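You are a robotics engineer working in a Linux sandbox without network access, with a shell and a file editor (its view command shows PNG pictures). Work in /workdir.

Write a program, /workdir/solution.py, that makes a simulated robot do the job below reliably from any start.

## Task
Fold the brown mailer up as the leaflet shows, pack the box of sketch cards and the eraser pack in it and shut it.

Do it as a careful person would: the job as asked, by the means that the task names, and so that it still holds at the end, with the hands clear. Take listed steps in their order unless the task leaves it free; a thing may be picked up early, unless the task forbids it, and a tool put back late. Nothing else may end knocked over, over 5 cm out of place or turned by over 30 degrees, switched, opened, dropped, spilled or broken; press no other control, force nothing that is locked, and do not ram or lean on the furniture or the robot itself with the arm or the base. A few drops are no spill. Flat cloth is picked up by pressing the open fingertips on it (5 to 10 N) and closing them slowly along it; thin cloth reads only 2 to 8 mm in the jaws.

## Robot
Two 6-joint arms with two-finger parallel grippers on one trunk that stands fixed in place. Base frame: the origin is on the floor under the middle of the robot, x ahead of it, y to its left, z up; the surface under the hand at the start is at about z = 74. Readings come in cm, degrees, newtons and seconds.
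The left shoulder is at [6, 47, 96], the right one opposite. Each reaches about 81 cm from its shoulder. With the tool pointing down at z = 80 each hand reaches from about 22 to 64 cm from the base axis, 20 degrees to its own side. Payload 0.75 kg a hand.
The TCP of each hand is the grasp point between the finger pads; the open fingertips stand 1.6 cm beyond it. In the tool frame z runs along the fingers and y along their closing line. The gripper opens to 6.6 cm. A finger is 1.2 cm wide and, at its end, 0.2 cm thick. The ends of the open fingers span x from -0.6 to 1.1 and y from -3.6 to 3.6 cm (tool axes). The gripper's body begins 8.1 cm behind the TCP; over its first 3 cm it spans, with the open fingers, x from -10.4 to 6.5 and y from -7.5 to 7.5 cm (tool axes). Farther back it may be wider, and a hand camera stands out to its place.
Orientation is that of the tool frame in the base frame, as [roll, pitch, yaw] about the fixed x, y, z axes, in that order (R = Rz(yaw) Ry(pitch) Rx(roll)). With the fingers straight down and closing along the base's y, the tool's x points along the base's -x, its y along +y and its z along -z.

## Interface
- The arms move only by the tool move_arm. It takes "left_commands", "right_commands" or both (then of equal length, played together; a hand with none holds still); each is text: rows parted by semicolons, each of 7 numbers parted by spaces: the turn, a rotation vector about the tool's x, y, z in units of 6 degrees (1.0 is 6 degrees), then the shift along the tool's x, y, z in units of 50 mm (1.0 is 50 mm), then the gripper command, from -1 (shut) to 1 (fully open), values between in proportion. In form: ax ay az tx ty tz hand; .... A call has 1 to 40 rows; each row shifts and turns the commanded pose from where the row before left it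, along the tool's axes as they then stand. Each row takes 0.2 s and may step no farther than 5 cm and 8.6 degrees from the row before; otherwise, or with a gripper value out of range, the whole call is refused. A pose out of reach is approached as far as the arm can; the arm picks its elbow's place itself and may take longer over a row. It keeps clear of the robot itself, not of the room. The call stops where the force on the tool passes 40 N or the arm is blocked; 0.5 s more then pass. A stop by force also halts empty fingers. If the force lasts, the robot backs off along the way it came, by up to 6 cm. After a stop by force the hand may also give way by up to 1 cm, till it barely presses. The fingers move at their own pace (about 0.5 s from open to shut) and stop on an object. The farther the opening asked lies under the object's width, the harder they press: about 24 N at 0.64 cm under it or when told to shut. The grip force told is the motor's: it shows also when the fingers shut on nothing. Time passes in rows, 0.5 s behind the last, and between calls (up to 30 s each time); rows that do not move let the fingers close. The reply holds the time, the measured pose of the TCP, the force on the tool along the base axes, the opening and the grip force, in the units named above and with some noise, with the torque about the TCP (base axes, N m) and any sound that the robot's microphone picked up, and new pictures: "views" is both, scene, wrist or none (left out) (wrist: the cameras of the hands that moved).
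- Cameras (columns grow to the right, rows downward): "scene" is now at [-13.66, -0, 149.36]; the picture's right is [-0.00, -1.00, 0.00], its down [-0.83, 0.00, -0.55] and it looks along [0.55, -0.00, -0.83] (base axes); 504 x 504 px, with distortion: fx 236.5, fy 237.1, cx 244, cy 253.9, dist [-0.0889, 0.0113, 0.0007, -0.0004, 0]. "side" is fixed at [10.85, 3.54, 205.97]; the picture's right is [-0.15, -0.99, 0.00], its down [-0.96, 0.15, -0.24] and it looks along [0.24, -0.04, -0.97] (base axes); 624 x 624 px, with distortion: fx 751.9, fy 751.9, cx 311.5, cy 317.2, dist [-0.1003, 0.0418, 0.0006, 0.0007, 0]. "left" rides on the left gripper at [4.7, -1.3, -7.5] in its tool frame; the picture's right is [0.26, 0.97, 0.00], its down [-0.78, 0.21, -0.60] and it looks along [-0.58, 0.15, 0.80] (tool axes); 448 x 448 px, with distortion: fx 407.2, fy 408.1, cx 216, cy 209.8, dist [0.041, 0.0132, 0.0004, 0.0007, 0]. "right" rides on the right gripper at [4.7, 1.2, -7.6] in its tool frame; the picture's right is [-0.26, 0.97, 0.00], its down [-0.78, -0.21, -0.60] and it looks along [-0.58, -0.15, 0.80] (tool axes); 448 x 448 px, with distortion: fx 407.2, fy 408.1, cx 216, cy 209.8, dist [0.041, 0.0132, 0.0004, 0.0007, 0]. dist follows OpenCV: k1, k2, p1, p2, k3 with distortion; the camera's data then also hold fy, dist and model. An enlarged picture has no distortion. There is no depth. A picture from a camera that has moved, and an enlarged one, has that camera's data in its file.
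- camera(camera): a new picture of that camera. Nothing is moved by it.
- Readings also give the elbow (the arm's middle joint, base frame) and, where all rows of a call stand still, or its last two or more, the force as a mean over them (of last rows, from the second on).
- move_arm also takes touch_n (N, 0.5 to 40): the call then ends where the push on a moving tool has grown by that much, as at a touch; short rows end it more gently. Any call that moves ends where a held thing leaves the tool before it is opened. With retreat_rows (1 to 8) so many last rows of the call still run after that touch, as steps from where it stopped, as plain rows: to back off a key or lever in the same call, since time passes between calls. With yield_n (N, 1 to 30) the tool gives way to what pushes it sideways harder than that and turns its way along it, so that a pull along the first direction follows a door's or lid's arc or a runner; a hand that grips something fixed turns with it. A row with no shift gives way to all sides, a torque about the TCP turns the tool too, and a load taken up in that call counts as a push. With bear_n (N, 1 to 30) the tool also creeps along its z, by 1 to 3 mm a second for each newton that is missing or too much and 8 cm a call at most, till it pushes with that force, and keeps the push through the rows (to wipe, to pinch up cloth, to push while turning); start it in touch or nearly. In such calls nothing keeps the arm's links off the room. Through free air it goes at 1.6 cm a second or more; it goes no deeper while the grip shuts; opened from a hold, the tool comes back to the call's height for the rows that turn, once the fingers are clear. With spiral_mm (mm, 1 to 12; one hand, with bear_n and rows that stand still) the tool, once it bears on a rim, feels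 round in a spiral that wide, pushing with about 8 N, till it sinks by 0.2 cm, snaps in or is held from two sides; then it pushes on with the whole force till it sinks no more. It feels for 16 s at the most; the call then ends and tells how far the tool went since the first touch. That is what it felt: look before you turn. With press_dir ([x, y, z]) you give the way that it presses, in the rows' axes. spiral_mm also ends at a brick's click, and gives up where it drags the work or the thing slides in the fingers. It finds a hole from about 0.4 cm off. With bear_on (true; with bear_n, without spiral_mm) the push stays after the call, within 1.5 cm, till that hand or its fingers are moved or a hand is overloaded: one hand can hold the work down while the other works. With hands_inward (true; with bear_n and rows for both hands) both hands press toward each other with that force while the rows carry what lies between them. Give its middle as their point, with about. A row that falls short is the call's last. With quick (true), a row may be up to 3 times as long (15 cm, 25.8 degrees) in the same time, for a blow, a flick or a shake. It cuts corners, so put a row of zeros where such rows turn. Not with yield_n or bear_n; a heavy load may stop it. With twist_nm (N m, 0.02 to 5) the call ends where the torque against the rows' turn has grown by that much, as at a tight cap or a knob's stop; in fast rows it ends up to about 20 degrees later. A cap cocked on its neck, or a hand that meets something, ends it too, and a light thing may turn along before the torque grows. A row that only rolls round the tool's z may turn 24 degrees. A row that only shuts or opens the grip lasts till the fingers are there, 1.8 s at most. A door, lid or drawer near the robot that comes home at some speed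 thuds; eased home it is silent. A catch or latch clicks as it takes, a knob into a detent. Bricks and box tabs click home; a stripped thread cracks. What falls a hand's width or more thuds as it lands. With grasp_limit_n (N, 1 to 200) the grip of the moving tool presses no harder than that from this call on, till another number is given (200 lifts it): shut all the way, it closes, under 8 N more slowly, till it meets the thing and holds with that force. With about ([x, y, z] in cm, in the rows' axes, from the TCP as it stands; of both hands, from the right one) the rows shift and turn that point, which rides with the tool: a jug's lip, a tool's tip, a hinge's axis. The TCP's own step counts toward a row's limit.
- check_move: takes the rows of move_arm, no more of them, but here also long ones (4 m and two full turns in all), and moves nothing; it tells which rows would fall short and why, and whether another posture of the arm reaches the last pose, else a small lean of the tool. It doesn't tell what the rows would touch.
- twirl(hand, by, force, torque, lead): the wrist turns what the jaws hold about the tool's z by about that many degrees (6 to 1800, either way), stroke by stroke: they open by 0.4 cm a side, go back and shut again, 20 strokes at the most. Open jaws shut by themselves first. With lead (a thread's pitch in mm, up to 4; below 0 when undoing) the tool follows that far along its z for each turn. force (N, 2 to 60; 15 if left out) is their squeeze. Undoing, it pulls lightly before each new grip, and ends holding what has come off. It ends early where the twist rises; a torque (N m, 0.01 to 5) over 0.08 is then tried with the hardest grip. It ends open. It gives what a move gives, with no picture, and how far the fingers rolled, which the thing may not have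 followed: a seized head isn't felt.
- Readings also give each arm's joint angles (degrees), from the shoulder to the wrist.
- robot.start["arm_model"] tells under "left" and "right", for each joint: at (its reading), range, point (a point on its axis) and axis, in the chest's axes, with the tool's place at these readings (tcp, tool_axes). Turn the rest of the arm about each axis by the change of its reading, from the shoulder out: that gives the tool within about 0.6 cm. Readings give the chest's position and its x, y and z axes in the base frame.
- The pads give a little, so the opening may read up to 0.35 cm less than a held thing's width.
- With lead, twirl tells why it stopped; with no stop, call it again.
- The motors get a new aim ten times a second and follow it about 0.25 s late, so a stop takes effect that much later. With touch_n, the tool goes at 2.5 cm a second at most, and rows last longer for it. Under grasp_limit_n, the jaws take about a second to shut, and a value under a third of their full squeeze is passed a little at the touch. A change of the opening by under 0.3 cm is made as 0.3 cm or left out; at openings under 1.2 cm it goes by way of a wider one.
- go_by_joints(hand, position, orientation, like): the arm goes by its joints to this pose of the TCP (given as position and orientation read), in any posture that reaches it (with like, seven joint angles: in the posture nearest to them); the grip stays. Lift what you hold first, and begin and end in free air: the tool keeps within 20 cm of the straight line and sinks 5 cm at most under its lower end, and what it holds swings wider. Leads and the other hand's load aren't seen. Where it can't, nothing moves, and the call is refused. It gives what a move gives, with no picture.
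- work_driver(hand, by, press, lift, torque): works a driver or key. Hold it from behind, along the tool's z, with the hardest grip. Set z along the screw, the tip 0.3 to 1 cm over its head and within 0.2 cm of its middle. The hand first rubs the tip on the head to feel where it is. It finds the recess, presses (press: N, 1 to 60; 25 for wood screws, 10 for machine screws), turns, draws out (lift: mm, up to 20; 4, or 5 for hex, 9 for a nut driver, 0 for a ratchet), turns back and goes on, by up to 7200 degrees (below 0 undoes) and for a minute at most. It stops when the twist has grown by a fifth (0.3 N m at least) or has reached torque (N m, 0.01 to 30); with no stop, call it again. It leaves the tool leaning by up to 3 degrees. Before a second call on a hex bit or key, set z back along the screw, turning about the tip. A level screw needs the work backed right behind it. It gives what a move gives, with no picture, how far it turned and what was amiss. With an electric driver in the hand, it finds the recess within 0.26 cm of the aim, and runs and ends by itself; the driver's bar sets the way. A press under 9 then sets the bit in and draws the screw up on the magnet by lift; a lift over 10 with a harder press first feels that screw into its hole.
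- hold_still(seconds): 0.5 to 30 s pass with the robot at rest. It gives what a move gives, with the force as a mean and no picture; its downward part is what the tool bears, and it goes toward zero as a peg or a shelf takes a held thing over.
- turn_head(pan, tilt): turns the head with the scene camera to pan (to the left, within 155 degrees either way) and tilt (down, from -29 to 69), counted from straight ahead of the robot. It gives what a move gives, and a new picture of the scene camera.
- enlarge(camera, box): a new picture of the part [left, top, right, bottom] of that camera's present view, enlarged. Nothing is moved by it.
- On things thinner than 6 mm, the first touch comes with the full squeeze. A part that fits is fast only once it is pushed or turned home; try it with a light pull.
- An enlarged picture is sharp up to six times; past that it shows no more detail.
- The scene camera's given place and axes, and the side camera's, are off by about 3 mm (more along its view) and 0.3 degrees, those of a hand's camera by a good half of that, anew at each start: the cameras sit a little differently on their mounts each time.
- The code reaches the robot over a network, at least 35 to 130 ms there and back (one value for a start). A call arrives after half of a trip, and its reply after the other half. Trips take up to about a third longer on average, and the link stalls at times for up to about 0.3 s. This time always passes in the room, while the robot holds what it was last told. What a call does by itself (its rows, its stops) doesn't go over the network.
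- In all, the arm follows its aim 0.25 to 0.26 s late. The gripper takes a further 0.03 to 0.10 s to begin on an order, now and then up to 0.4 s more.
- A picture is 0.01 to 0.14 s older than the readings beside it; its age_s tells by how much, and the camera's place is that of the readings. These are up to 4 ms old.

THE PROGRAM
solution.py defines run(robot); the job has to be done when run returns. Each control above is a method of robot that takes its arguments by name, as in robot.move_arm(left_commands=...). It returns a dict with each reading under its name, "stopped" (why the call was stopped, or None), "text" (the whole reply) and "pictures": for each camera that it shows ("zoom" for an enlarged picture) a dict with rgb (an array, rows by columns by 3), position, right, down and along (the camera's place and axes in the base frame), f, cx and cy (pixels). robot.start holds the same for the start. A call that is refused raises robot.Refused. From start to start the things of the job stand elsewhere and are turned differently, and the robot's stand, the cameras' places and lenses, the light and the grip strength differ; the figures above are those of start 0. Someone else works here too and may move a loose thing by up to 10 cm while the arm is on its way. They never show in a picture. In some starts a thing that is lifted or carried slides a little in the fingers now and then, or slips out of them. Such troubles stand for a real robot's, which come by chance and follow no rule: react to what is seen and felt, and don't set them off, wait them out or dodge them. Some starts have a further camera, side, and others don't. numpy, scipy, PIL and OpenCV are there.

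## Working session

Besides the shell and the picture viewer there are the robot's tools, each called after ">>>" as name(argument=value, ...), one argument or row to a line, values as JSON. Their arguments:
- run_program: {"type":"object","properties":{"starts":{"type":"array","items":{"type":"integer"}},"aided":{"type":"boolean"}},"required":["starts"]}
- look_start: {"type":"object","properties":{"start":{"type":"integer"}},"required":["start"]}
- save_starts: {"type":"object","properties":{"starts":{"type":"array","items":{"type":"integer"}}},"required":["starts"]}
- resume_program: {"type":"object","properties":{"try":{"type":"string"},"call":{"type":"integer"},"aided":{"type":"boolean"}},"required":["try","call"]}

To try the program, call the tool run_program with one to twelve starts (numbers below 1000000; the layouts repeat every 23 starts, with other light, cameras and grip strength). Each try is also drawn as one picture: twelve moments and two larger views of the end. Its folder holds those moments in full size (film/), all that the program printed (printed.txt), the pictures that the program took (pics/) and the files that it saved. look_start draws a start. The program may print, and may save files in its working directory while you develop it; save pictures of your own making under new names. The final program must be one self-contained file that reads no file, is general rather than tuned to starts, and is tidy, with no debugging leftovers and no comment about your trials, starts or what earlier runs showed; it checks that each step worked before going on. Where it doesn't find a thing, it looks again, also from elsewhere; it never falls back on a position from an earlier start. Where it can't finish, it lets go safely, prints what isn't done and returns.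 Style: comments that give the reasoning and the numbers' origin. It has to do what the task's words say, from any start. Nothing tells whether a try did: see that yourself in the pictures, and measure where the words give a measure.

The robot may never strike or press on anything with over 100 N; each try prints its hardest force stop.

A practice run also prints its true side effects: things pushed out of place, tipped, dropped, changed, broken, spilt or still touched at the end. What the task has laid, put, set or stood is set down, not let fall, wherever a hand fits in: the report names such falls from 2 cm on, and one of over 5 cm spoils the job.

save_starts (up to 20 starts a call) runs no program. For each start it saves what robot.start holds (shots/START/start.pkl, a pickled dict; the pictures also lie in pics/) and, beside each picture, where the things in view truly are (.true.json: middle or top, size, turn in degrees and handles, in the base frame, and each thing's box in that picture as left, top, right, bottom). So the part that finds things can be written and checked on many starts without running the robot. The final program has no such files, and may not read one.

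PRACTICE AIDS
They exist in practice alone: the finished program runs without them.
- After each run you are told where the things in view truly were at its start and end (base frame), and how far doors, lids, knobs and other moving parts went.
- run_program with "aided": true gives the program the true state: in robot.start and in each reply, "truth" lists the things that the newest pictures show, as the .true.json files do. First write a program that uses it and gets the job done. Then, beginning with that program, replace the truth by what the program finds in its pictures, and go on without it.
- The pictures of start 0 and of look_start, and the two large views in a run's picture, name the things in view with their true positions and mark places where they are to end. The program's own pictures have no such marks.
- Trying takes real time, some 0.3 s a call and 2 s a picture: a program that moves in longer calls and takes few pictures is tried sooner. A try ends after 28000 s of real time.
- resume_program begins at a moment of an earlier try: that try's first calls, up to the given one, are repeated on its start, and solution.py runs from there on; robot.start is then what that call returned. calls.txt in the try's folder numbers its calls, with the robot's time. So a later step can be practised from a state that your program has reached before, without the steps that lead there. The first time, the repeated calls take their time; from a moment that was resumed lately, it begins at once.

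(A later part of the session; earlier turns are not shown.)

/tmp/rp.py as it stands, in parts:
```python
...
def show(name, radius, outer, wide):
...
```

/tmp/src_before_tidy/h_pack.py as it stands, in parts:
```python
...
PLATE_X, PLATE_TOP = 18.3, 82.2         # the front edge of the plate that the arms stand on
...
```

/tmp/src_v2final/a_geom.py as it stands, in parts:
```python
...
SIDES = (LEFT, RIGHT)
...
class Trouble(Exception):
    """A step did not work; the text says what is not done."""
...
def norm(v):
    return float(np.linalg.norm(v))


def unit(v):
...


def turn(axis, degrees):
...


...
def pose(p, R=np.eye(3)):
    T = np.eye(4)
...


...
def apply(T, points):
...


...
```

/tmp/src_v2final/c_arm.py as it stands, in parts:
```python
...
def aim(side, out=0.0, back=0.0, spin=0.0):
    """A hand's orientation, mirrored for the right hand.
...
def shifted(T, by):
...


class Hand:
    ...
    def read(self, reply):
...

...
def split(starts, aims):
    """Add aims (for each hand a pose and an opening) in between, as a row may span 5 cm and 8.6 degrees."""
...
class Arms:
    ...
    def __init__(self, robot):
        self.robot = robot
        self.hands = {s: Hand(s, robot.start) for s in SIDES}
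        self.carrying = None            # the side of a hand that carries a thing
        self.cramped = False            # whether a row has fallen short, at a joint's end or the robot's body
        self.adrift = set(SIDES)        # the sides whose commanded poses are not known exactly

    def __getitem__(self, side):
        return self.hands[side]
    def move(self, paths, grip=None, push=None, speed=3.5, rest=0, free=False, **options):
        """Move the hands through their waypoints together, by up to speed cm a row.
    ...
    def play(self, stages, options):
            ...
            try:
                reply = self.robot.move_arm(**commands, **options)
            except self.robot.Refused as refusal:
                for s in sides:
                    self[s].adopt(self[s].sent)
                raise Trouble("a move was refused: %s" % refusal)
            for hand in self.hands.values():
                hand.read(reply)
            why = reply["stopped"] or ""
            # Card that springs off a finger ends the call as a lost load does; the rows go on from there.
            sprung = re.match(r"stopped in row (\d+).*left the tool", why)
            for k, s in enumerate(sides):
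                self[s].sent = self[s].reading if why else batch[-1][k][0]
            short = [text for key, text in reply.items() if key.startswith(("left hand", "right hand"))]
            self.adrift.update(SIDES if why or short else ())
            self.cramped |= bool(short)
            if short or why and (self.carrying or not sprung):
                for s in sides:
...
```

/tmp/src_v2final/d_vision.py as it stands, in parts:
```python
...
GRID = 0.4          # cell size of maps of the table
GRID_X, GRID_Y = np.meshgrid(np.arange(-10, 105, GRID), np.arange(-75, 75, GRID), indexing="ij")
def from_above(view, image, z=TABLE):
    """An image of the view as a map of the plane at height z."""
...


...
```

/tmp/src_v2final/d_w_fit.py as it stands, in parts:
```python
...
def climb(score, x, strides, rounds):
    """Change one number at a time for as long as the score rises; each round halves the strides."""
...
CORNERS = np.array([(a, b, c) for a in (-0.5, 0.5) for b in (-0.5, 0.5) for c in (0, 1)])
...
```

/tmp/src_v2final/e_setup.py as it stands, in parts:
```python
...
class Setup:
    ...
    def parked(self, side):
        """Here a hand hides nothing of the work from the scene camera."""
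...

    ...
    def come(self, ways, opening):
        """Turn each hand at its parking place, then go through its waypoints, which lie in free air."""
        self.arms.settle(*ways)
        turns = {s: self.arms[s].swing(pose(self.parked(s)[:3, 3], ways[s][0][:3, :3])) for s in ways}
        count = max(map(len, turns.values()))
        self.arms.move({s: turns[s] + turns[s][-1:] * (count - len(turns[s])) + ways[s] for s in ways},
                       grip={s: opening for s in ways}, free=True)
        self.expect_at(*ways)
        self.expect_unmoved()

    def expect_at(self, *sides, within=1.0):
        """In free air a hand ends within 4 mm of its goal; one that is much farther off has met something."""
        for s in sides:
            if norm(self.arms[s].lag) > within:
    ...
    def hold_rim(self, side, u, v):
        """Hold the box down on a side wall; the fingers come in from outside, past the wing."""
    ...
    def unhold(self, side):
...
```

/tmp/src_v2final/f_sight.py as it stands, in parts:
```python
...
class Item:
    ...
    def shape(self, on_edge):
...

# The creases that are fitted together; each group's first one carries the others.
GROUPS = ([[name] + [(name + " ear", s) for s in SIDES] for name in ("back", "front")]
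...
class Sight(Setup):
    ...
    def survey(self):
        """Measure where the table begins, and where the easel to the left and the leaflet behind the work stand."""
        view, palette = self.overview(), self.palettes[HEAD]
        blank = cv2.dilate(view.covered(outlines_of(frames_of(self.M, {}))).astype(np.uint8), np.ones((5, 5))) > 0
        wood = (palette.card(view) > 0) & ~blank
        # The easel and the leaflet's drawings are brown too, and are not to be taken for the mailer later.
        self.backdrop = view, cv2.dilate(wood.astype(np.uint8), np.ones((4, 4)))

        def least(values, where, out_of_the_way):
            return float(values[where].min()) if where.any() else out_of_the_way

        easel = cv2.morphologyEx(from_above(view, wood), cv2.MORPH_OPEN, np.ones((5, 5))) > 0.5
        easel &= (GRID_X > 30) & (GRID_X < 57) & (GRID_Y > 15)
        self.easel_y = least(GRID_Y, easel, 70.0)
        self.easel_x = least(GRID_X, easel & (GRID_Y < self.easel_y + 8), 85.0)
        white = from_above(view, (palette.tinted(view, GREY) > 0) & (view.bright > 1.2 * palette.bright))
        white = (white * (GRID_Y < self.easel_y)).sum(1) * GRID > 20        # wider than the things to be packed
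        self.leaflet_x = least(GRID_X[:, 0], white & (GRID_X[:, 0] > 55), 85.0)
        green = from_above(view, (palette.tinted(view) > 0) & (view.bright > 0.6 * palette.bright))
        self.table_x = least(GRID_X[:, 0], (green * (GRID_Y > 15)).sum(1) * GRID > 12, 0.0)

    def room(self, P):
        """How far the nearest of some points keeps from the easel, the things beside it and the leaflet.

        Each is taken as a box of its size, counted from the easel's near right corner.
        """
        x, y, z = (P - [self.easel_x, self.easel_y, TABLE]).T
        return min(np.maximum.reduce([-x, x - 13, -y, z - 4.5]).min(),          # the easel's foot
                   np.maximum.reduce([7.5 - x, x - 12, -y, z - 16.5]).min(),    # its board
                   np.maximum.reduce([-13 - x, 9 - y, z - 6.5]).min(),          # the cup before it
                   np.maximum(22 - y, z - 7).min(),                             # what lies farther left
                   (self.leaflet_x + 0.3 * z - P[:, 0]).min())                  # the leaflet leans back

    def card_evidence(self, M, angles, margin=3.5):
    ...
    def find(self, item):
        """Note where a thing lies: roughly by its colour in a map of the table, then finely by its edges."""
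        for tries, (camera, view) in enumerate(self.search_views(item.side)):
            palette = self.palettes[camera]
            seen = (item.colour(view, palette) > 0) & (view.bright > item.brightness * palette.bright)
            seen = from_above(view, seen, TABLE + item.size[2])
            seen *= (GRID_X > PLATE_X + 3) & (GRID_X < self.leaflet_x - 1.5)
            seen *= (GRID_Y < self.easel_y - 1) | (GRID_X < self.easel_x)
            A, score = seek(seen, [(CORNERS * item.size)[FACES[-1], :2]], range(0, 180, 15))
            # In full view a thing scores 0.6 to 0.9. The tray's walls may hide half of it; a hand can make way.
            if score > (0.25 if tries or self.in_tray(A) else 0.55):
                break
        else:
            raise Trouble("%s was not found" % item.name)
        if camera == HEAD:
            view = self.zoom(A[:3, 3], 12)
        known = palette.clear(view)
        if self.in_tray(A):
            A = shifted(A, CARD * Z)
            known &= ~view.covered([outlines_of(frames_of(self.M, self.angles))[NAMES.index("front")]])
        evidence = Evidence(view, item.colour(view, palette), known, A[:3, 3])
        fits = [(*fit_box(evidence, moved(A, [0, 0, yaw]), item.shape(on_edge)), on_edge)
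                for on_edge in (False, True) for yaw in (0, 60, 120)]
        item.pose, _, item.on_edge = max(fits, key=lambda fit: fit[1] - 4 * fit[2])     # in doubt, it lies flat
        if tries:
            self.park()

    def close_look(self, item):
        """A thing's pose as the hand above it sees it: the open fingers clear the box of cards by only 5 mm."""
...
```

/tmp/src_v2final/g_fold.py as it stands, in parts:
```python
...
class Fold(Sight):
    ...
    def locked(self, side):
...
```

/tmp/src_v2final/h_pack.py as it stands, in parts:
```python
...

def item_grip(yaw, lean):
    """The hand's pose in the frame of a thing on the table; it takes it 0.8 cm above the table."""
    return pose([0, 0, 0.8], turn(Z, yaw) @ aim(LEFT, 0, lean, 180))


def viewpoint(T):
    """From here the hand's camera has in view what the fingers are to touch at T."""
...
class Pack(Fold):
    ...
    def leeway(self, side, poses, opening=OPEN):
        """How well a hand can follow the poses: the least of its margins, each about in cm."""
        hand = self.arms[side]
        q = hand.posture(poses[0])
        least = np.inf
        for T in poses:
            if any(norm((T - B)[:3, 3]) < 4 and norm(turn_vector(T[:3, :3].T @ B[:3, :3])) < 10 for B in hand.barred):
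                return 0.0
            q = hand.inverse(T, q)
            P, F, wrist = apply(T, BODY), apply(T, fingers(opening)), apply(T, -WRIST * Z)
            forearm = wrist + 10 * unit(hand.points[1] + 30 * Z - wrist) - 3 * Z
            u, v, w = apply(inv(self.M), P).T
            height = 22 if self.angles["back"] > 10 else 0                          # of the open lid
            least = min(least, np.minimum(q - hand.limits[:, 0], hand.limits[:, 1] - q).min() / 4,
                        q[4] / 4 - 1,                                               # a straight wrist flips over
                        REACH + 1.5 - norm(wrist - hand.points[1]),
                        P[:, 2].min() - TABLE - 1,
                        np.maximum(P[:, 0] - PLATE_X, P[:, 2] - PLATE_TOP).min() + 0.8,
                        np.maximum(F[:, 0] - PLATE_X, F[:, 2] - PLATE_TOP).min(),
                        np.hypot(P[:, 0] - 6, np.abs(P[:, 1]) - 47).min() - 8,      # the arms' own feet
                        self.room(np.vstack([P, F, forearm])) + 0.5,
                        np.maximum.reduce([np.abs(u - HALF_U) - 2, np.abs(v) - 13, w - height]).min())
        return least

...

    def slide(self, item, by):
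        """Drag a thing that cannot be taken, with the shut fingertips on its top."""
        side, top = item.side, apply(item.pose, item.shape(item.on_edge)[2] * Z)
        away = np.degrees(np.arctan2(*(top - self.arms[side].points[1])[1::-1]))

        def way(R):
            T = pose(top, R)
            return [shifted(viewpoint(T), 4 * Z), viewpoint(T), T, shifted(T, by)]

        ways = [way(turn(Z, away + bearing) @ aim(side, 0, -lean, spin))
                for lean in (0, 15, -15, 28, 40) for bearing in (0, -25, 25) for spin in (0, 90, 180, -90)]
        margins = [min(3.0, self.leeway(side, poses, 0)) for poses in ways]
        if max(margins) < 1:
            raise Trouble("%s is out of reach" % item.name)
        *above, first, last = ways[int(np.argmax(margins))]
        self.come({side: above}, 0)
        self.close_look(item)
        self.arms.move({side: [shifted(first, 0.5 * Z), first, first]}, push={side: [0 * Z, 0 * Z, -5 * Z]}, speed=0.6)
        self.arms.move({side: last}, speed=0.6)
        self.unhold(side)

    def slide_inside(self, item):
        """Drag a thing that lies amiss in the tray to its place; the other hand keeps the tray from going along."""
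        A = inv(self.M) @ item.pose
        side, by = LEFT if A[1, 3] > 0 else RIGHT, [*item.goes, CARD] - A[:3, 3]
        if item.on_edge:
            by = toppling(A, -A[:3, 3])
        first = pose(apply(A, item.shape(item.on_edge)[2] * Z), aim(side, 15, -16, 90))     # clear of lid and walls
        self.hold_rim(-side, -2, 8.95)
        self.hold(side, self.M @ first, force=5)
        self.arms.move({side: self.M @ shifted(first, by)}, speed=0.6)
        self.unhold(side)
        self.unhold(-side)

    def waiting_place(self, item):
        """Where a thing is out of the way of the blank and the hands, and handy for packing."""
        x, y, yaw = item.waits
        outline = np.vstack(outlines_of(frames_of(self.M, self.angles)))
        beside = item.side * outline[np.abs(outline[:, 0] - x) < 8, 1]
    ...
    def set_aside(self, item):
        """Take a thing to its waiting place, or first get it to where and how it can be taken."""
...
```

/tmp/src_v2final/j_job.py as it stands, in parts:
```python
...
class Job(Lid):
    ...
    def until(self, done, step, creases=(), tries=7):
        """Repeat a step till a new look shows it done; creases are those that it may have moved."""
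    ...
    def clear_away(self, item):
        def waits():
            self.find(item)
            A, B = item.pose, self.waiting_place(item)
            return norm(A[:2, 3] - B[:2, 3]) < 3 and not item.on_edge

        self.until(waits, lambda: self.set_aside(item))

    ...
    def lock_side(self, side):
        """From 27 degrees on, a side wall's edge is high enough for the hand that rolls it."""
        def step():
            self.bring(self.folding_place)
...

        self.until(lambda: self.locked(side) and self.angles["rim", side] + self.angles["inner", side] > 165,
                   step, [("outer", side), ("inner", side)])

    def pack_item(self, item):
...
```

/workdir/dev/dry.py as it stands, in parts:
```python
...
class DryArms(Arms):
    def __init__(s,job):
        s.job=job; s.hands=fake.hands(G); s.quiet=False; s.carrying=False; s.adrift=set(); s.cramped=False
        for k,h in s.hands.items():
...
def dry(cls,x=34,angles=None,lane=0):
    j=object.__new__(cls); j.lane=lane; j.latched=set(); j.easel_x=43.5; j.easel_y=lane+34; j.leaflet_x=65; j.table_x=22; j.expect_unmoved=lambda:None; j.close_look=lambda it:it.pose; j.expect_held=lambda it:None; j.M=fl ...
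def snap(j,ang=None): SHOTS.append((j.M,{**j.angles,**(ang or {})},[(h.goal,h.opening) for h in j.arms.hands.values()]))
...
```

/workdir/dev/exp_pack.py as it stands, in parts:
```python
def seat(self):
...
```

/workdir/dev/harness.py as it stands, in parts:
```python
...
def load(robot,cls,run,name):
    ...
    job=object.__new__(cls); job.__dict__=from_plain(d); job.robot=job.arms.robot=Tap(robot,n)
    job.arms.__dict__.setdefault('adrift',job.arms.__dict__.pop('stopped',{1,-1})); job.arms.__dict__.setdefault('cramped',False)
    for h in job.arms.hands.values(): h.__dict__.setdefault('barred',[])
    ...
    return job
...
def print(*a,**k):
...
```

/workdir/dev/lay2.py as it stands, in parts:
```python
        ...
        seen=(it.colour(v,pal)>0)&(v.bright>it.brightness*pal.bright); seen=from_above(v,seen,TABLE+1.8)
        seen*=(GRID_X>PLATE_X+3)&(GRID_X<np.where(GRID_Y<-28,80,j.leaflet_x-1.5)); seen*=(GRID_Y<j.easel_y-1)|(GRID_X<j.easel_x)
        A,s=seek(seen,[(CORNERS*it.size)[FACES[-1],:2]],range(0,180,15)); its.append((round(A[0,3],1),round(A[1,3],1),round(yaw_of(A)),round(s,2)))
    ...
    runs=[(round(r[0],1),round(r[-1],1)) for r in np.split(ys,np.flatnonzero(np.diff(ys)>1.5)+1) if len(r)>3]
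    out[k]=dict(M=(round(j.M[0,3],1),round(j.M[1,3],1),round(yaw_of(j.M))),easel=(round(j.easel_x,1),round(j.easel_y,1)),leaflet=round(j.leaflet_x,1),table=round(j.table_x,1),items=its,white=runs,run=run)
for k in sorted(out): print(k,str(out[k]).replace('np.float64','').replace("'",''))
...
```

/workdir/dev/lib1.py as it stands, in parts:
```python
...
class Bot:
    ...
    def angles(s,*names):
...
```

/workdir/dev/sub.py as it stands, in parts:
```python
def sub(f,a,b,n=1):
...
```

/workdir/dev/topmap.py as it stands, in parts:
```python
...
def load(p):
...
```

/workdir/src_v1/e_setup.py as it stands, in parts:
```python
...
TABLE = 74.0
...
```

```bash
cd /workdir; for f in runs/092_*/log.txt runs/098_*/log.txt; do echo -n "$(echo $f | cut -d/ -f2): "; awk '/==== stage/{st=$3} /^  #/{split($2,a,":"); last=a[1]":"a[2]} /heard/{sub(/.*heard: /,""); gsub(/, /,"+"); printf "[s%s after %s %s] ", st, last, $0} /^LOOK/{ if (match($0,/Rm[lr]=[0-9]+\/[0-9]+/)) printf "{s%s %s} ", st, substr($0,RSTART,RLENGTH); else if (match($0,/In[lr]=[0-9]+\/[0-9]+/)) printf "{s%s %s} ", st, substr($0,RSTART,RLENGTH)}' $f | sed 's/<[a-z_]*//g' | cut -c1-420; echo; done
```

```text
092_start100: {s7 Inl=95/100} {s8 Inr=4/1} [s8 after come:934    keys ['stopped'+'text'+'t'+"left joints allow a turn about the tool's z of"+'chest position'+'chest axes'+'head pan+tilt'+'heard'+'truth'+'pictures']] [s8 after come:934 click+click] [s8 after latch_side:1585    keys ['stopped'+'text'+'t'+"right joints allow a turn about the tool's z of"+'chest position'+'chest axes'+'head pan+tilt'+'heard'+'truth'+'pictures']] [s8 a

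092_start101: {s7 Inl=5/1} [s7 after latch_side:1585    keys ['stopped'+'text'+'t'+"left joints allow a turn about the tool's z of"+'chest position'+'chest axes'+'head pan+tilt'+'heard'+'truth'+'pictures']] [s7 after latch_side:1585 click+click] [s8 after latch_side:1585    keys ['stopped'+'text'+'t'+"right joints allow a turn about the tool's z of"+'chest position'+'chest axes'+'head pan+tilt'+'heard'+'truth'+'pictures']] [s8 aft

092_start103: [s7 after latch_side:1585    keys ['stopped'+'text'+'t'+"left joints allow a turn about the tool's z of"+'chest position'+'chest axes'+'head pan+tilt'+'heard'+'truth'+'pictures']] [s7 after latch_side:1585 click+click] {s7 Inl=94/100} [s8 after latch_side:1585    keys ['stopped'+'text'+'t'+"right joints allow a turn about the tool's z of"+'chest position'+'chest axes'+'head pan+tilt'+'heard'+'truth'+'pictures']] [s8 

092_start116: [s7 after latch_side:1585    keys ['stopped'+'text'+'t'+"left joints allow a turn about the tool's z of"+'chest position'+'chest axes'+'head pan+tilt'+'heard'+'truth'+'pictures']] [s7 after latch_side:1585 click+click] [s8 after latch_side:1585    keys ['stopped'+'text'+'t'+"right joints allow a turn about the tool's z of"+'chest position'+'chest axes'+'head pan+tilt'+'heard'+'truth'+'pictures']] [s8 after latch_side

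092_start119: [s7 after latch_side:1585    keys ['stopped'+'text'+'t'+"left joints allow a turn about the tool's z of"+'chest position'+'chest axes'+'head pan+tilt'+'heard'+'truth'+'pictures']] [s7 after latch_side:1585 click+click] [s8 after latch_side:1585    keys ['stopped'+'text'+'t'+"right joints allow a turn about the tool's z of"+'chest position'+'chest axes'+'head pan+tilt'+'heard'+'truth'+'pictures']] [s8 after latch_side

092_start94: [s7 after latch_side:1585    keys ['stopped'+'text'+'t'+"left joints allow a turn about the tool's z of"+'chest position'+'chest axes'+'head pan+tilt'+'heard'+'truth'+'pictures']] [s7 after latch_side:1585 click+click] {s7 Rml=88/80} {s8 Rml=88/80} [s8 after latch_side:1585    keys ['stopped'+'text'+'t'+"right joints allow a turn about the tool's z of"+'chest position'+'chest axes'+'head pan+tilt'+'heard'+'truth'+'pi

092_start95: [s7 after latch_side:1585    keys ['stopped'+'text'+'t'+"left joints allow a turn about the tool's z of"+'chest position'+'chest axes'+'head pan+tilt'+'heard'+'truth'+'pictures']] [s7 after latch_side:1585 click+click] {s7 Inl=95/99} [s8 after latch_side:1585    keys ['stopped'+'text'+'t'+"right joints allow a turn about the tool's z of"+'chest position'+'chest axes'+'head pan+tilt'+'heard'+'truth'+'pictures']] [s8 a

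092_start97: [s7 after latch_side:1585    keys ['stopped'+'text'+'t'+"left joints allow a turn about the tool's z of"+'chest position'+'chest axes'+'head pan+tilt'+'heard'+'truth'+'pictures']] [s7 after latch_side:1585 click+click] {s7 Inl=94/99} [s8 after latch_side:1585    keys ['stopped'+'text'+'t'+"right joints allow a turn about the tool's z of"+'chest position'+'chest axes'+'head pan+tilt'+'heard'+'truth'+'pictures']] [s8 a

098_start139: [s7 after latch_side:1586    keys ['stopped'+'text'+'t'+"left joints allow a turn about the tool's z of"+'chest position'+'chest axes'+'head pan+tilt'+'heard'+'truth'+'pictures']] [s7 after latch_side:1586 click+click] [s8 after latch_side:1586    keys ['stopped'+'text'+'t'+"right joints allow a turn about the tool's z of"+'chest position'+'chest axes'+'head pan+tilt'+'heard'+'truth'+'pictures']] [s8 after latch_side

098_start142: [s7 after latch_side:1586    keys ['stopped'+'text'+'t'+"left joints allow a turn about the tool's z of"+'chest position'+'chest axes'+'head pan+tilt'+'heard'+'truth'+'pictures']] [s7 after latch_side:1586 click+click] [s8 after latch_side:1586    keys ['stopped'+'text'+'t'+"right joints allow a turn about the tool's z of"+'chest position'+'chest axes'+'head pan+tilt'+'heard'+'truth'+'pictures']] [s8 after latch_side

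098_start35: [s7 after latch_side:1586    keys ['stopped'+'text'+'t'+"left joints allow a turn about the tool's z of"+'chest position'+'chest axes'+'head pan+tilt'+'heard'+'truth'+'pictures']] [s7 after latch_side:1586 click+click] {s7 Inl=94/99} [s8 after latch_side:1586    keys ['stopped'+'text'+'t'+"right joints allow a turn about the tool's z of"+'chest position'+'chest axes'+'head pan+tilt'+'heard'+'truth'+'pictures']] [s8 a

098_start41: [s8 after latch_side:1586    keys ['stopped'+'text'+'t'+"right joints allow a turn about the tool's z of"+'chest position'+'chest axes'+'head pan+tilt'+'heard'+'truth'+'pictures']] [s8 after latch_side:1586 click+click] {s8 Inr=94/99} [s9 after come:934    keys ['stopped'+'text'+'t'+"left joints allow a turn about the tool's z of"+"right joints allow a turn about the tool's z of"+'chest position'+'chest axes'+'head p

098_start43: [s7 after latch_side:1586    keys ['stopped'+'text'+'t'+"left joints allow a turn about the tool's z of"+'chest position'+'chest axes'+'head pan+tilt'+'heard'+'truth'+'pictures']] [s7 after latch_side:1586 click+click] [s8 after latch_side:1586    keys ['stopped'+'text'+'t'+"right joints allow a turn about the tool's z of"+'chest position'+'chest axes'+'head pan+tilt'+'heard'+'truth'+'pictures']] [s8 after latch_side

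098_start44: [s8 after roll_side:1570    keys ['stopped'+'text'+'t'+"right joints allow a turn about the tool's z of"+'chest position'+'chest axes'+'head pan+tilt'+'heard'+'truth'+'pictures']] [s8 after roll_side:1570 click+click] {s8 Inr=94/100} [s9 after come:934    keys ['stopped'+'text'+'t'+"left joints allow a turn about the tool's z of"+"right joints allow a turn about the tool's z of"+'chest position'+'chest axes'+'head pa

098_start45: [s8 after come:934    keys ['stopped'+'text'+'t'+"left joints allow a turn about the tool's z of"+'chest position'+'chest axes'+'head pan+tilt'+'heard'+'truth'+'pictures']] [s8 after come:934 click+click] {s8 Rmr=88/76} [s9 after drag:1336    keys ['stopped'+'text'+'t'+"left joints allow a turn about the tool's z of"+"right joints allow a turn about the tool's z of"+'chest position'+'chest axes'+'head pan+tilt'+'hear
```

```bash
cd /workdir; cat > dev/clicks.py <<'E'
import sys,glob,re,pickle
for f in sorted(sum((glob.glob('/workdir/runs/%s_*/log.txt'%a) for a in sys.argv[1:]),[])):
    d=f.rsplit('/',1)[0]; R={}
    try:
        fh=open(d+'/data2.pkl','rb')
        while True:
            x=pickle.load(fh); t=x['truth']
            R[x['n']]=' '.join('%.0f/%.0f%s'%(t[('rim',s)]['now'],t[('inner',s)]['now'],'' if x['fresh'][('rim',s)]>=x['n']-2 else '?') for s in (1,-1))
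    except (EOFError,FileNotFoundError): pass
    out=[]; st=0; pend=None; lastR=None
    for l in open(f):
        m=re.match(r'==== stage (\d+)',l)
        if m: st=int(m.group(1))
        if '>> heard' in l: pend=l.split('heard:')[1].strip().replace('click','c').replace(', ','')
        m=re.match(r'  #(\d+) (\w+):(\d+)',l)
        if m and pend: out.append('[s%d %s@%s:%s]'%(st,pend,m.group(2)[:6],m.group(3))); pend=None
        m=re.match(r'LOOK #(\d+)',l)
        if m and st>=7 and int(m.group(1)) in R and R[int(m.group(1))]!=lastR:
            lastR=R[int(m.group(1))]
            if not lastR.startswith('0/'): out.append('{%s}'%lastR)
    print(d.split('/')[-1],' '.join(out))
E
python3 dev/clicks.py 087 092 098
```

```text
087_start52 {1/1 0/0} [s7 cc@latch_:1586] {80/99 0/0} {80/99 1/1} {80/99 78/101} [s11 cc@wings_:1872] {80/99 80/99} {88/92 87/92}
087_start75 {1/1 0/0} [s7 cc@latch_:1586] {80/99 0/0} {80/99 1/1} [s8 cc@latch_:1586] {80/99 80/99} {88/92 88/92}
087_start76 {1/1 1/0} [s7 cc@latch_:1586] {80/99 1/0} {80/99 1/1} [s8 cc@latch_:1586] {80/99 80/99} {88/92 88/92}
087_start77 {1/1 0/0} [s7 cc@latch_:1586] {80/99 0/0} {80/99 1/1} [s8 cc@latch_:1586] {80/99 80/99} {81/98 80/99} {88/92 88/92}
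087_start79 {1/1 0/0} [s7 cc@latch_:1586] {79/100 0/0} {79/100 1/1} [s8 cc@latch_:1586] {79/100 79/100} {80/100 79/100} {88/92 87/92}
087_start92 {1/1 1/0} [s7 cc@latch_:1586] {79/100 1/0} {79/100 1/1} [s8 cc@latch_:1586] {79/100 80/99} {80/100 80/99} {81/100 87/93}
087_start93 {1/1 0/-0} {78/101 0/-0} {78/101 1/1} [s8 cccc@latch_:1586] {80/99 80/99} {87/92 88/92}
087_start96 {1/1 0/0} [s7 cc@latch_:1586] {80/99 0/-0} {80/99 1/1} [s8 cc@latch_:1586] {80/99 80/99} {88/92 88/92}
092_start100 {1/1 0/0} {79/100 0/0} {79/100 1/1} [s8 cc@hold:958] [s8 cc@latch_:1590] {80/99 80/99} {81/98 80/99} {88/92 88/92}
092_start101 {1/1 0/0} [s7 cc@latch_:1590] {80/100 0/0} {80/100 1/1} [s8 cc@latch_:1590] {80/100 80/99} {80/100? 80/99} {80/100 80/99} {88/92 88/92}
092_start103 {1/1 0/0} [s7 cc@latch_:1590] {80/100 0/0} {80/100 1/1} [s8 cc@latch_:1590] {80/100 80/99} {80/99 80/99} {88/92 88/92}
092_start116 {1/1 0/0} [s7 cc@latch_:1590] {80/99 0/0} {80/99 1/1} [s8 cc@latch_:1590] {80/99 80/99} {81/98 80/99} {88/92 88/92}
092_start119 {1/1 1/0} [s7 cc@latch_:1590] {80/99 1/0} {80/99 1/1} [s8 cc@latch_:1590] {80/99 80/99}
092_start94 {1/1 1/0} [s7 cc@latch_:1590] {80/99 1/0} {80/99 1/1} [s8 cc@latch_:1590] {80/99 80/99} {88/92 88/91}
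092_start95 {1/1 0/0} [s7 cc@latch_:1590] {80/99 0/0} {80/99 1/1} [s8 cc@latch_:1590] {80/99 80/99} {88/92 88/92}
092_start97 {1/1 0/0} [s7 cc@latch_:1590] {80/99 0/0} {80/99 1/1} [s8 cc@latch_:1590] {80/99 80/99} {88/92 88/92}
098_start139 {1/1 0/0} [s7 cc@latch_:1591] {79/100? 0/0} {79/100 1/1} [s8 cc@latch_:1591] {79/100 81/98} {80/100 81/98} {87/92 87/92}
098_start142 {1/1 0/0} [s7 cc@latch_:1591] {80/99 0/0} {80/99 1/1} [s8 cc@latch_:1591] {80/99 80/99} {88/92 88/92}
098_start35 {1/1 0/0} [s7 cc@latch_:1591] {80/99 0/0} {80/99 1/1} [s8 cc@latch_:1591] {80/99 80/99} {88/92 88/92}
098_start41 {1/1 0/0} {77/102? 0/0} {77/102 1/1} [s8 cc@latch_:1591] {79/100 80/99} [s9 cc@drag:1336] {80/100 80/99} {88/92 88/92}
098_start43 {1/1 0/0} [s7 cc@latch_:1591] {80/99 0/0} {80/99 1/1} [s8 cc@latch_:1591] {80/99 80/99} {89/92 88/92}
098_start44 {1/1 0/0} {78/102 0/0} {78/102? 0/0} {78/101 1/1} [s8 cc@roll_s:1570] {80/99 79/100} [s9 cc@drag:1336] {80/99 80/100} {81/98 80/100} {88/92 88/92}
098_start45 {1/1 0/0} {78/101 0/0} {78/101 1/1} [s8 cc@hold:958] {80/99 76/103} [s9 cc@drag:1340] {80/99 80/99} {80/99? 80/99} {80/99 80/99} {88/92 86/93}
```

```bash
cd /workdir; cat dev/sub.py; python3 - <<'E'
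exec(open('/workdir/dev/sub.py').read())
# --- the leaflet's width, and the second leaflet
sub('f_sight.py','''# The creases that are fitted together;''','''LEAFLET = 42.4          # its width, as measured in a picture
# The creases that are fitted together;''')
sub('f_sight.py','''        white = (white * (GRID_Y < self.easel_y)).sum(1) * GRID > 20        # wider than the things to be packed
        self.leaflet_x = least(GRID_X[:, 0], white & (GRID_X[:, 0] > 55), 85.0)
''','''        white *= (GRID_Y < self.easel_y) & (GRID_X > 55)
        self.leaflet_x = least(GRID_X[:, 0], white.sum(1) * GRID > 20, 85.0)        # wider than the things to be packed
        foot = (white * (np.abs(GRID_X - self.leaflet_x - 3) < 3)).sum(0)
        self.leaflet_y = float(GRID_Y[0, np.convolve(foot, np.ones(round(LEAFLET / GRID)), "same").argmax()])
''')
sub('f_sight.py','''        x, y, z = (P - [self.easel_x, self.easel_y, TABLE]).T
''','''        x, y, z = (P - [self.easel_x, self.easel_y, TABLE]).T
        beside = np.abs(P[:, 1] - self.leaflet_y) - LEAFLET / 2
''')
sub('f_sight.py','''                   (self.leaflet_x + 0.3 * z - P[:, 0]).min())                  # the leaflet leans back
''','''                   np.maximum(19 + 0.3 * z - x, 14 - y).min(),                  # its own leaflet
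                   np.maximum(self.leaflet_x + 0.3 * z - P[:, 0], beside).min())        # the leaflets lean back

    def free_table(self):
        """Where in a map of the table a thing may show. The leaflet and the easel's board look wider farther up."""
        behind = GRID_X - self.leaflet_x
        leaflet = (behind > -1.5) & (np.abs(GRID_Y - self.leaflet_y) < LEAFLET / 2 + 1 + 0.3 * behind)
        easel = (GRID_X > self.easel_x) & (GRID_Y > self.easel_y - 1 + np.clip(GRID_X - self.easel_x - 13, 0, 6))
        return (GRID_X > PLATE_X + 3) & (GRID_X < 80) & ~leaflet & ~easel
''')
sub('f_sight.py','''            seen = from_above(view, seen, TABLE + item.size[2])
            seen *= (GRID_X > PLATE_X + 3) & (GRID_X < self.leaflet_x - 1.5)
            seen *= (GRID_Y < self.easel_y - 1) | (GRID_X < self.easel_x)
''','''            seen = from_above(view, seen, TABLE + item.size[2]) * self.free_table()
''')
# --- forearm
sub('h_pack.py','''def item_grip(yaw, lean):''','''def forearm(shoulder, wrist):
    """Two points on its underside; both links are 30 cm long and 6 cm thick, and the elbow is up."""
    elbow = (shoulder + wrist) / 2 + np.sqrt(max(0, 30 ** 2 - norm(wrist - shoulder) ** 2 / 4)) * Z
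    return wrist + np.outer([0.33, 0.67], elbow - wrist) - 3 * Z


def item_grip(yaw, lean):''')
sub('h_pack.py','''            forearm = wrist + 10 * unit(hand.points[1] + 30 * Z - wrist) - 3 * Z
''','')
sub('h_pack.py','self.room(np.vstack([P, F, forearm])) + 0.5,','self.room(np.vstack([P, F, forearm(hand.points[1], wrist)])) + 0.5,')
# --- slide
s=open('/workdir/src/h_pack.py').read(); a=s.index('    def slide(self, item, by):'); b=s.index('    def slide_inside(')
s=s[:a]+'''    def slide(self, item, by):
        """Drag a thing that cannot be taken, with the shut fingertips on its top.

        The hand leans and spins, and the drag veers off the way by, as leaves the most room.
        """
        side, hand, size = item.side, self.arms[item.side], item.shape(item.on_edge)
        top = apply(item.pose, size[2] * Z)
        away = np.degrees(np.arctan2(*(top - hand.points[1])[1::-1]))

        def way(lean, out, spin, veer):
            T = pose(top, turn(Z, away) @ aim(side, out, -lean, spin))
            return [shifted(viewpoint(T), 4 * Z), viewpoint(T), T, shifted(T, turn(Z, veer) @ by)]

        def margin(choice):
            high, _, first, last = poses = way(*choice)
            coming = shifted(high, 0.25 * (self.parked(side) - high)[:3, 3])
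            dragged = apply(item.pose, CORNERS * size) + (last - first)[:3, 3]
            return min(3.0, self.leeway(side, [coming] + poses, 0), self.room(dragged) + 1.5)

        def merit(choice):
            return margin(choice) - (choice[3] / 70) ** 2

        choices = [(lean, 0, spin, veer) for veer in (0, 45, -45) for lean in (0, 15, -15, 30, 45)
                   for spin in (0, 45, 90, 135, 180, -135, -90, -45)]
        choice = next((c for c in choices if margin(c) > 2.5), None)
        if choice is None:
            choice, _ = climb(merit, max(choices, key=merit), [8, 8, 20, 20], 2)
        if margin(choice) < 0.5:
            raise Trouble("%s is out of reach" % item.name)
        *above, first, last = way(*choice)
        self.come({side: above}, 0)
        miss = ((self.close_look(item) - item.pose)[:3, 3] + hand.lag) * [1, 1, 0]
        first, last = shifted(first, miss), shifted(last, miss)
        self.arms.move({side: [shifted(first, 0.5 * Z), first, first]}, push={side: [0 * Z, 0 * Z, -5 * Z]}, speed=0.6)
        self.arms.move({side: last}, speed=0.6)
        self.unhold(side)

'''+s[b:]
open('/workdir/src/h_pack.py','w').write(s)
# --- sag
sub('e_setup.py','''                       grip={s: opening for s in ways}, free=True)
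        self.expect_at(*ways)
''','''                       grip={s: opening for s in ways}, free=True)
        for _ in range(2):          # an arm that is stretched far sags more, which each further move makes good in part
            low = [s for s in ways if norm(self.arms[s].lag) > 0.75]
            if low:
                self.arms.move({s: self.arms[s].goal for s in low}, free=True)
        self.expect_at(*ways)
''')
# --- clicks
sub('c_arm.py','''        self.adrift = set(SIDES)        # the sides whose commanded poses are not known exactly
''','''        self.adrift = set(SIDES)        # the sides whose commanded poses are not known exactly
        self.clicks = 0                 # how many have been heard
''')
sub('c_arm.py','''            why = reply["stopped"] or ""
''','''            self.clicks += str(reply.get("heard")).count("click")
            why = reply["stopped"] or ""
''')
sub('j_job.py','''        self.until(lambda: self.locked(side) and self.angles["rim", side] + self.angles["inner", side] > 165,
                   step, [("outer", side), ("inner", side)])
''','''        def seat():
            self.hold_rim(side, -2, 8.95)
            self.unhold(side)

        before = self.arms.clicks
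        self.until(lambda: self.locked(side) and self.angles["rim", side] + self.angles["inner", side] > 165,
                   step, [("outer", side), ("inner", side)])
        # Each of the two tabs clicks as it takes; one that has only entered its slot needs a press on the rim.
        with contextlib.suppress(Trouble):      # a click may go unheard, and the wall is seen to stand
            self.until(lambda: self.arms.clicks >= before + 2, seat, tries=2)
''')
sub('j_job.py','''        self.until(waits, lambda: self.set_aside(item))''','''        self.until(waits, lambda: self.set_aside(item), tries=9)''')
E
sed -i 's/j.leaflet_x=65;/j.leaflet_x=65; j.leaflet_y=0;/; s/s.cramped=False$/s.cramped=False; s.clicks=0/' dev/dry.py
sed -i "s/job.arms.__dict__.setdefault('cramped',False)/job.arms.__dict__.setdefault('cramped',False); job.arms.__dict__.setdefault('clicks',0); job.__dict__.setdefault('leaflet_y',0)/" dev/harness.py
python3 - <<'E'
import re
s=open('/workdir/dev/lay2.py').read()
s=s.replace("seen*=(GRID_X>PLATE_X+3)&(GRID_X<np.where(GRID_Y<-28,80,j.leaflet_x-1.5)); seen*=(GRID_Y<j.easel_y-1)|(GRID_X<j.easel_x)","seen*=j.free_table()")
s=s.replace("table=round(j.table_x,1)","ly=round(j.leaflet_y,1),span=(round(j.leaflet_y-21.2,1),round(j.leaflet_y+21.2,1)),table=round(j.table_x,1)").replace("white=runs","white=[r for r in runs if r[0]<j.easel_y]")
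open('/workdir/dev/lay2.py','w').write(s)
E
python3 dev/lay2.py | tr -d '()' | sed 's/M: [^e]*easel/easel/; s/, run.*//' | cut -c1-200
```

```text
def sub(f,a,b,n=1):
    p='/workdir/src/'+f; s=open(p).read(); assert s.count(a)==n,(f,a,s.count(a)); open(p,'w').write(s.replace(a,b))
0 {easel: 43.2, 28.6, leaflet: 64.4, ly: -10.6, span: -31.8, 10.6, table: 22.4, items: [51.6, -25.4, 30, 0.79, 53.2, 14.2, 15, 0.74], white: [-31.8, 10.2]
1 {easel: 42.8, 24.6, leaflet: 66.4, ly: -8.6, span: -29.8, 12.6, table: 22.0, items: [53.6, -29.8, 165, 0.76, 54.4, 5.0, 30, 0.67], white: [-30.6, 12.2]
2 {easel: 44.4, 38.6, leaflet: 65.6, ly: 4.6, span: -16.6, 25.8, table: 23.6, items: [47.6, -21.0, 105, 0.85, 50.8, 28.6, 165, 0.77], white: [-16.6, -14.2, -12.2, 25.4]
3 {easel: 43.2, 33.4, leaflet: 67.6, ly: 2.2, span: -19.0, 23.4, table: 22.0, items: [34.8, -29.4, 105, 0.9, 53.6, 22.6, 45, 0.74], white: [-19.0, 23.0]
4 {easel: 48.0, 23.8, leaflet: 68.8, ly: -17.8, span: -39.0, 3.4, table: 23.6, items: [50.0, -34.6, 165, 0.8, 63.2, 11.8, 120, 0.71], white: [-39.4, 3.8]
5 {easel: 42.8, 39.0, leaflet: 66.8, ly: 14.2, span: -7.0, 35.4, table: 22.0, items: [52.0, -26.2, 135, 0.85, 60.4, 29.8, 165, 0.74], white: [-7.0, 35.0]
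6 {easel: 43.2, 33.8, leaflet: 63.6, ly: -4.2, span: -25.4, 17.0, table: 22.0, items: [48.4, -25.0, 135, 0.8, 29.6, 25.8, 105, 0.7], white: [-25.4, -23.0, -20.6, 11.8]
7 {easel: 38.8, 38.6, leaflet: 62.4, ly: 2.6, span: -18.6, 23.8, table: 22.4, items: [35.6, -26.6, 105, 0.86, 50.0, 33.8, 0, 0.71], white: [-18.6, 23.8]
8 {easel: 42.8, 34.6, leaflet: 63.6, ly: -1.4, span: -22.6, 19.8, table: 21.6, items: [44.8, -24.6, 75, 0.85, 50.4, 21.0, 30, 0.74], white: [-23.0, 19.4]
9 {easel: 43.2, 28.6, leaflet: 65.6, ly: -9.0, span: -30.2, 12.2, table: 22.0, items: [50.8, -29.4, 90, 0.84, 53.6, 19.8, 15, 0.67], white: [-30.6, 11.8]
10 {easel: 43.2, 39.0, leaflet: 65.2, ly: 5.0, span: -16.2, 26.2, table: 22.0, items: [44.0, -31.0, 135, 0.81, 53.2, 23.4, 90, 0.72], white: [-8.2, 25.8]
11 {easel: 43.6, 38.2, leaflet: 65.6, ly: -0.6, span: -21.8, 20.6, table: 22.4, items: [54.4, -19.8, 150, 0.72, 54.8, 31.0, 150, 0.77], white: [-21.8, 11.8]
12 {easel: 38.4, 38.6, leaflet: 60.4, ly: -1.0, span: -22.2, 20.2, table: 22.8, items: [41.6, -21.8, 0, 0.84, 49.2, 18.2, 60, 0.68], white: [-22.2, 19.8]
13 {easel: 43.2, 29.0, leaflet: 64.4, ly: 2.2, span: -19.0, 23.4, table: 22.0, items: [55.2, -29.8, 45, 0.82, 52.0, 17.8, 150, 0.74], white: [-19.0, 23.4]
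14 {easel: 42.8, 29.0, leaflet: 63.6, ly: -15.0, span: -36.2, 6.2, table: 22.0, items: [39.2, -34.6, 90, 0.88, 39.6, 20.6, 15, 0.72], white: [-35.8, -33.8, -31.8, -1.0]
15 {easel: 38.4, 39.4, leaflet: 61.2, ly: -1.8, span: -23.0, 19.4, table: 22.0, items: [42.4, -18.2, 105, 0.86, 51.2, 30.2, 165, 0.66], white: [-17.8, 19.0]
16 {easel: 44.0, 29.0, leaflet: 66.0, ly: -8.2, span: -29.4, 13.0, table: 23.2, items: [56.4, -25.8, 135, 0.75, 43.6, 23.0, 0, 0.66], white: [-17.0, 12.2]
17 {easel: 43.2, 29.0, leaflet: 65.6, ly: -11.4, span: -32.6, 9.8, table: 22.0, items: [53.2, -23.4, 105, 0.85, 60.8, 15.4, 135, 0.62], white: [-32.6, 9.4]
18 {easel: 48.8, 19.4, leaflet: 70.4, ly: -11.4, span: -32.6, 9.8, table: 24.0, items: [54.0, -38.6, 75, 0.81, 42.4, 11.0, 30, 0.67], white: [-32.6, 9.8]
19 {easel: 43.6, 38.6, leaflet: 68.0, ly: -6.2, span: -27.4, 15.0, table: 22.4, items: [46.4, -20.6, 45, 0.87, 57.2, 24.2, 105, 0.72], white: [-27.4, 15.0]
20 {easel: 43.2, 23.4, leaflet: 62.8, ly: 1.8, span: -19.4, 23.0, table: 22.0, items: [54.0, -39.0, 75, 0.78, 50.4, 5.8, 15, 0.73], white: [-7.0, 22.2]
21 {easel: 42.8, 23.4, leaflet: 66.0, ly: -0.2, span: -21.4, 21.0, table: 22.0, items: [62.8, -36.6, 150, 0.85, 56.0, 12.2, 60, 0.69], white: [-41.8, -35.0, -21.4, 20.6]
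22 {easel: 43.6, 24.2, leaflet: 65.6, ly: -7.8, span: -29.0, 13.4, table: 22.4, items: [44.0, -41.4, 135, 0.83, 41.2, 13.0, 60, 0.64], white: [-17.0, 13.0]
```

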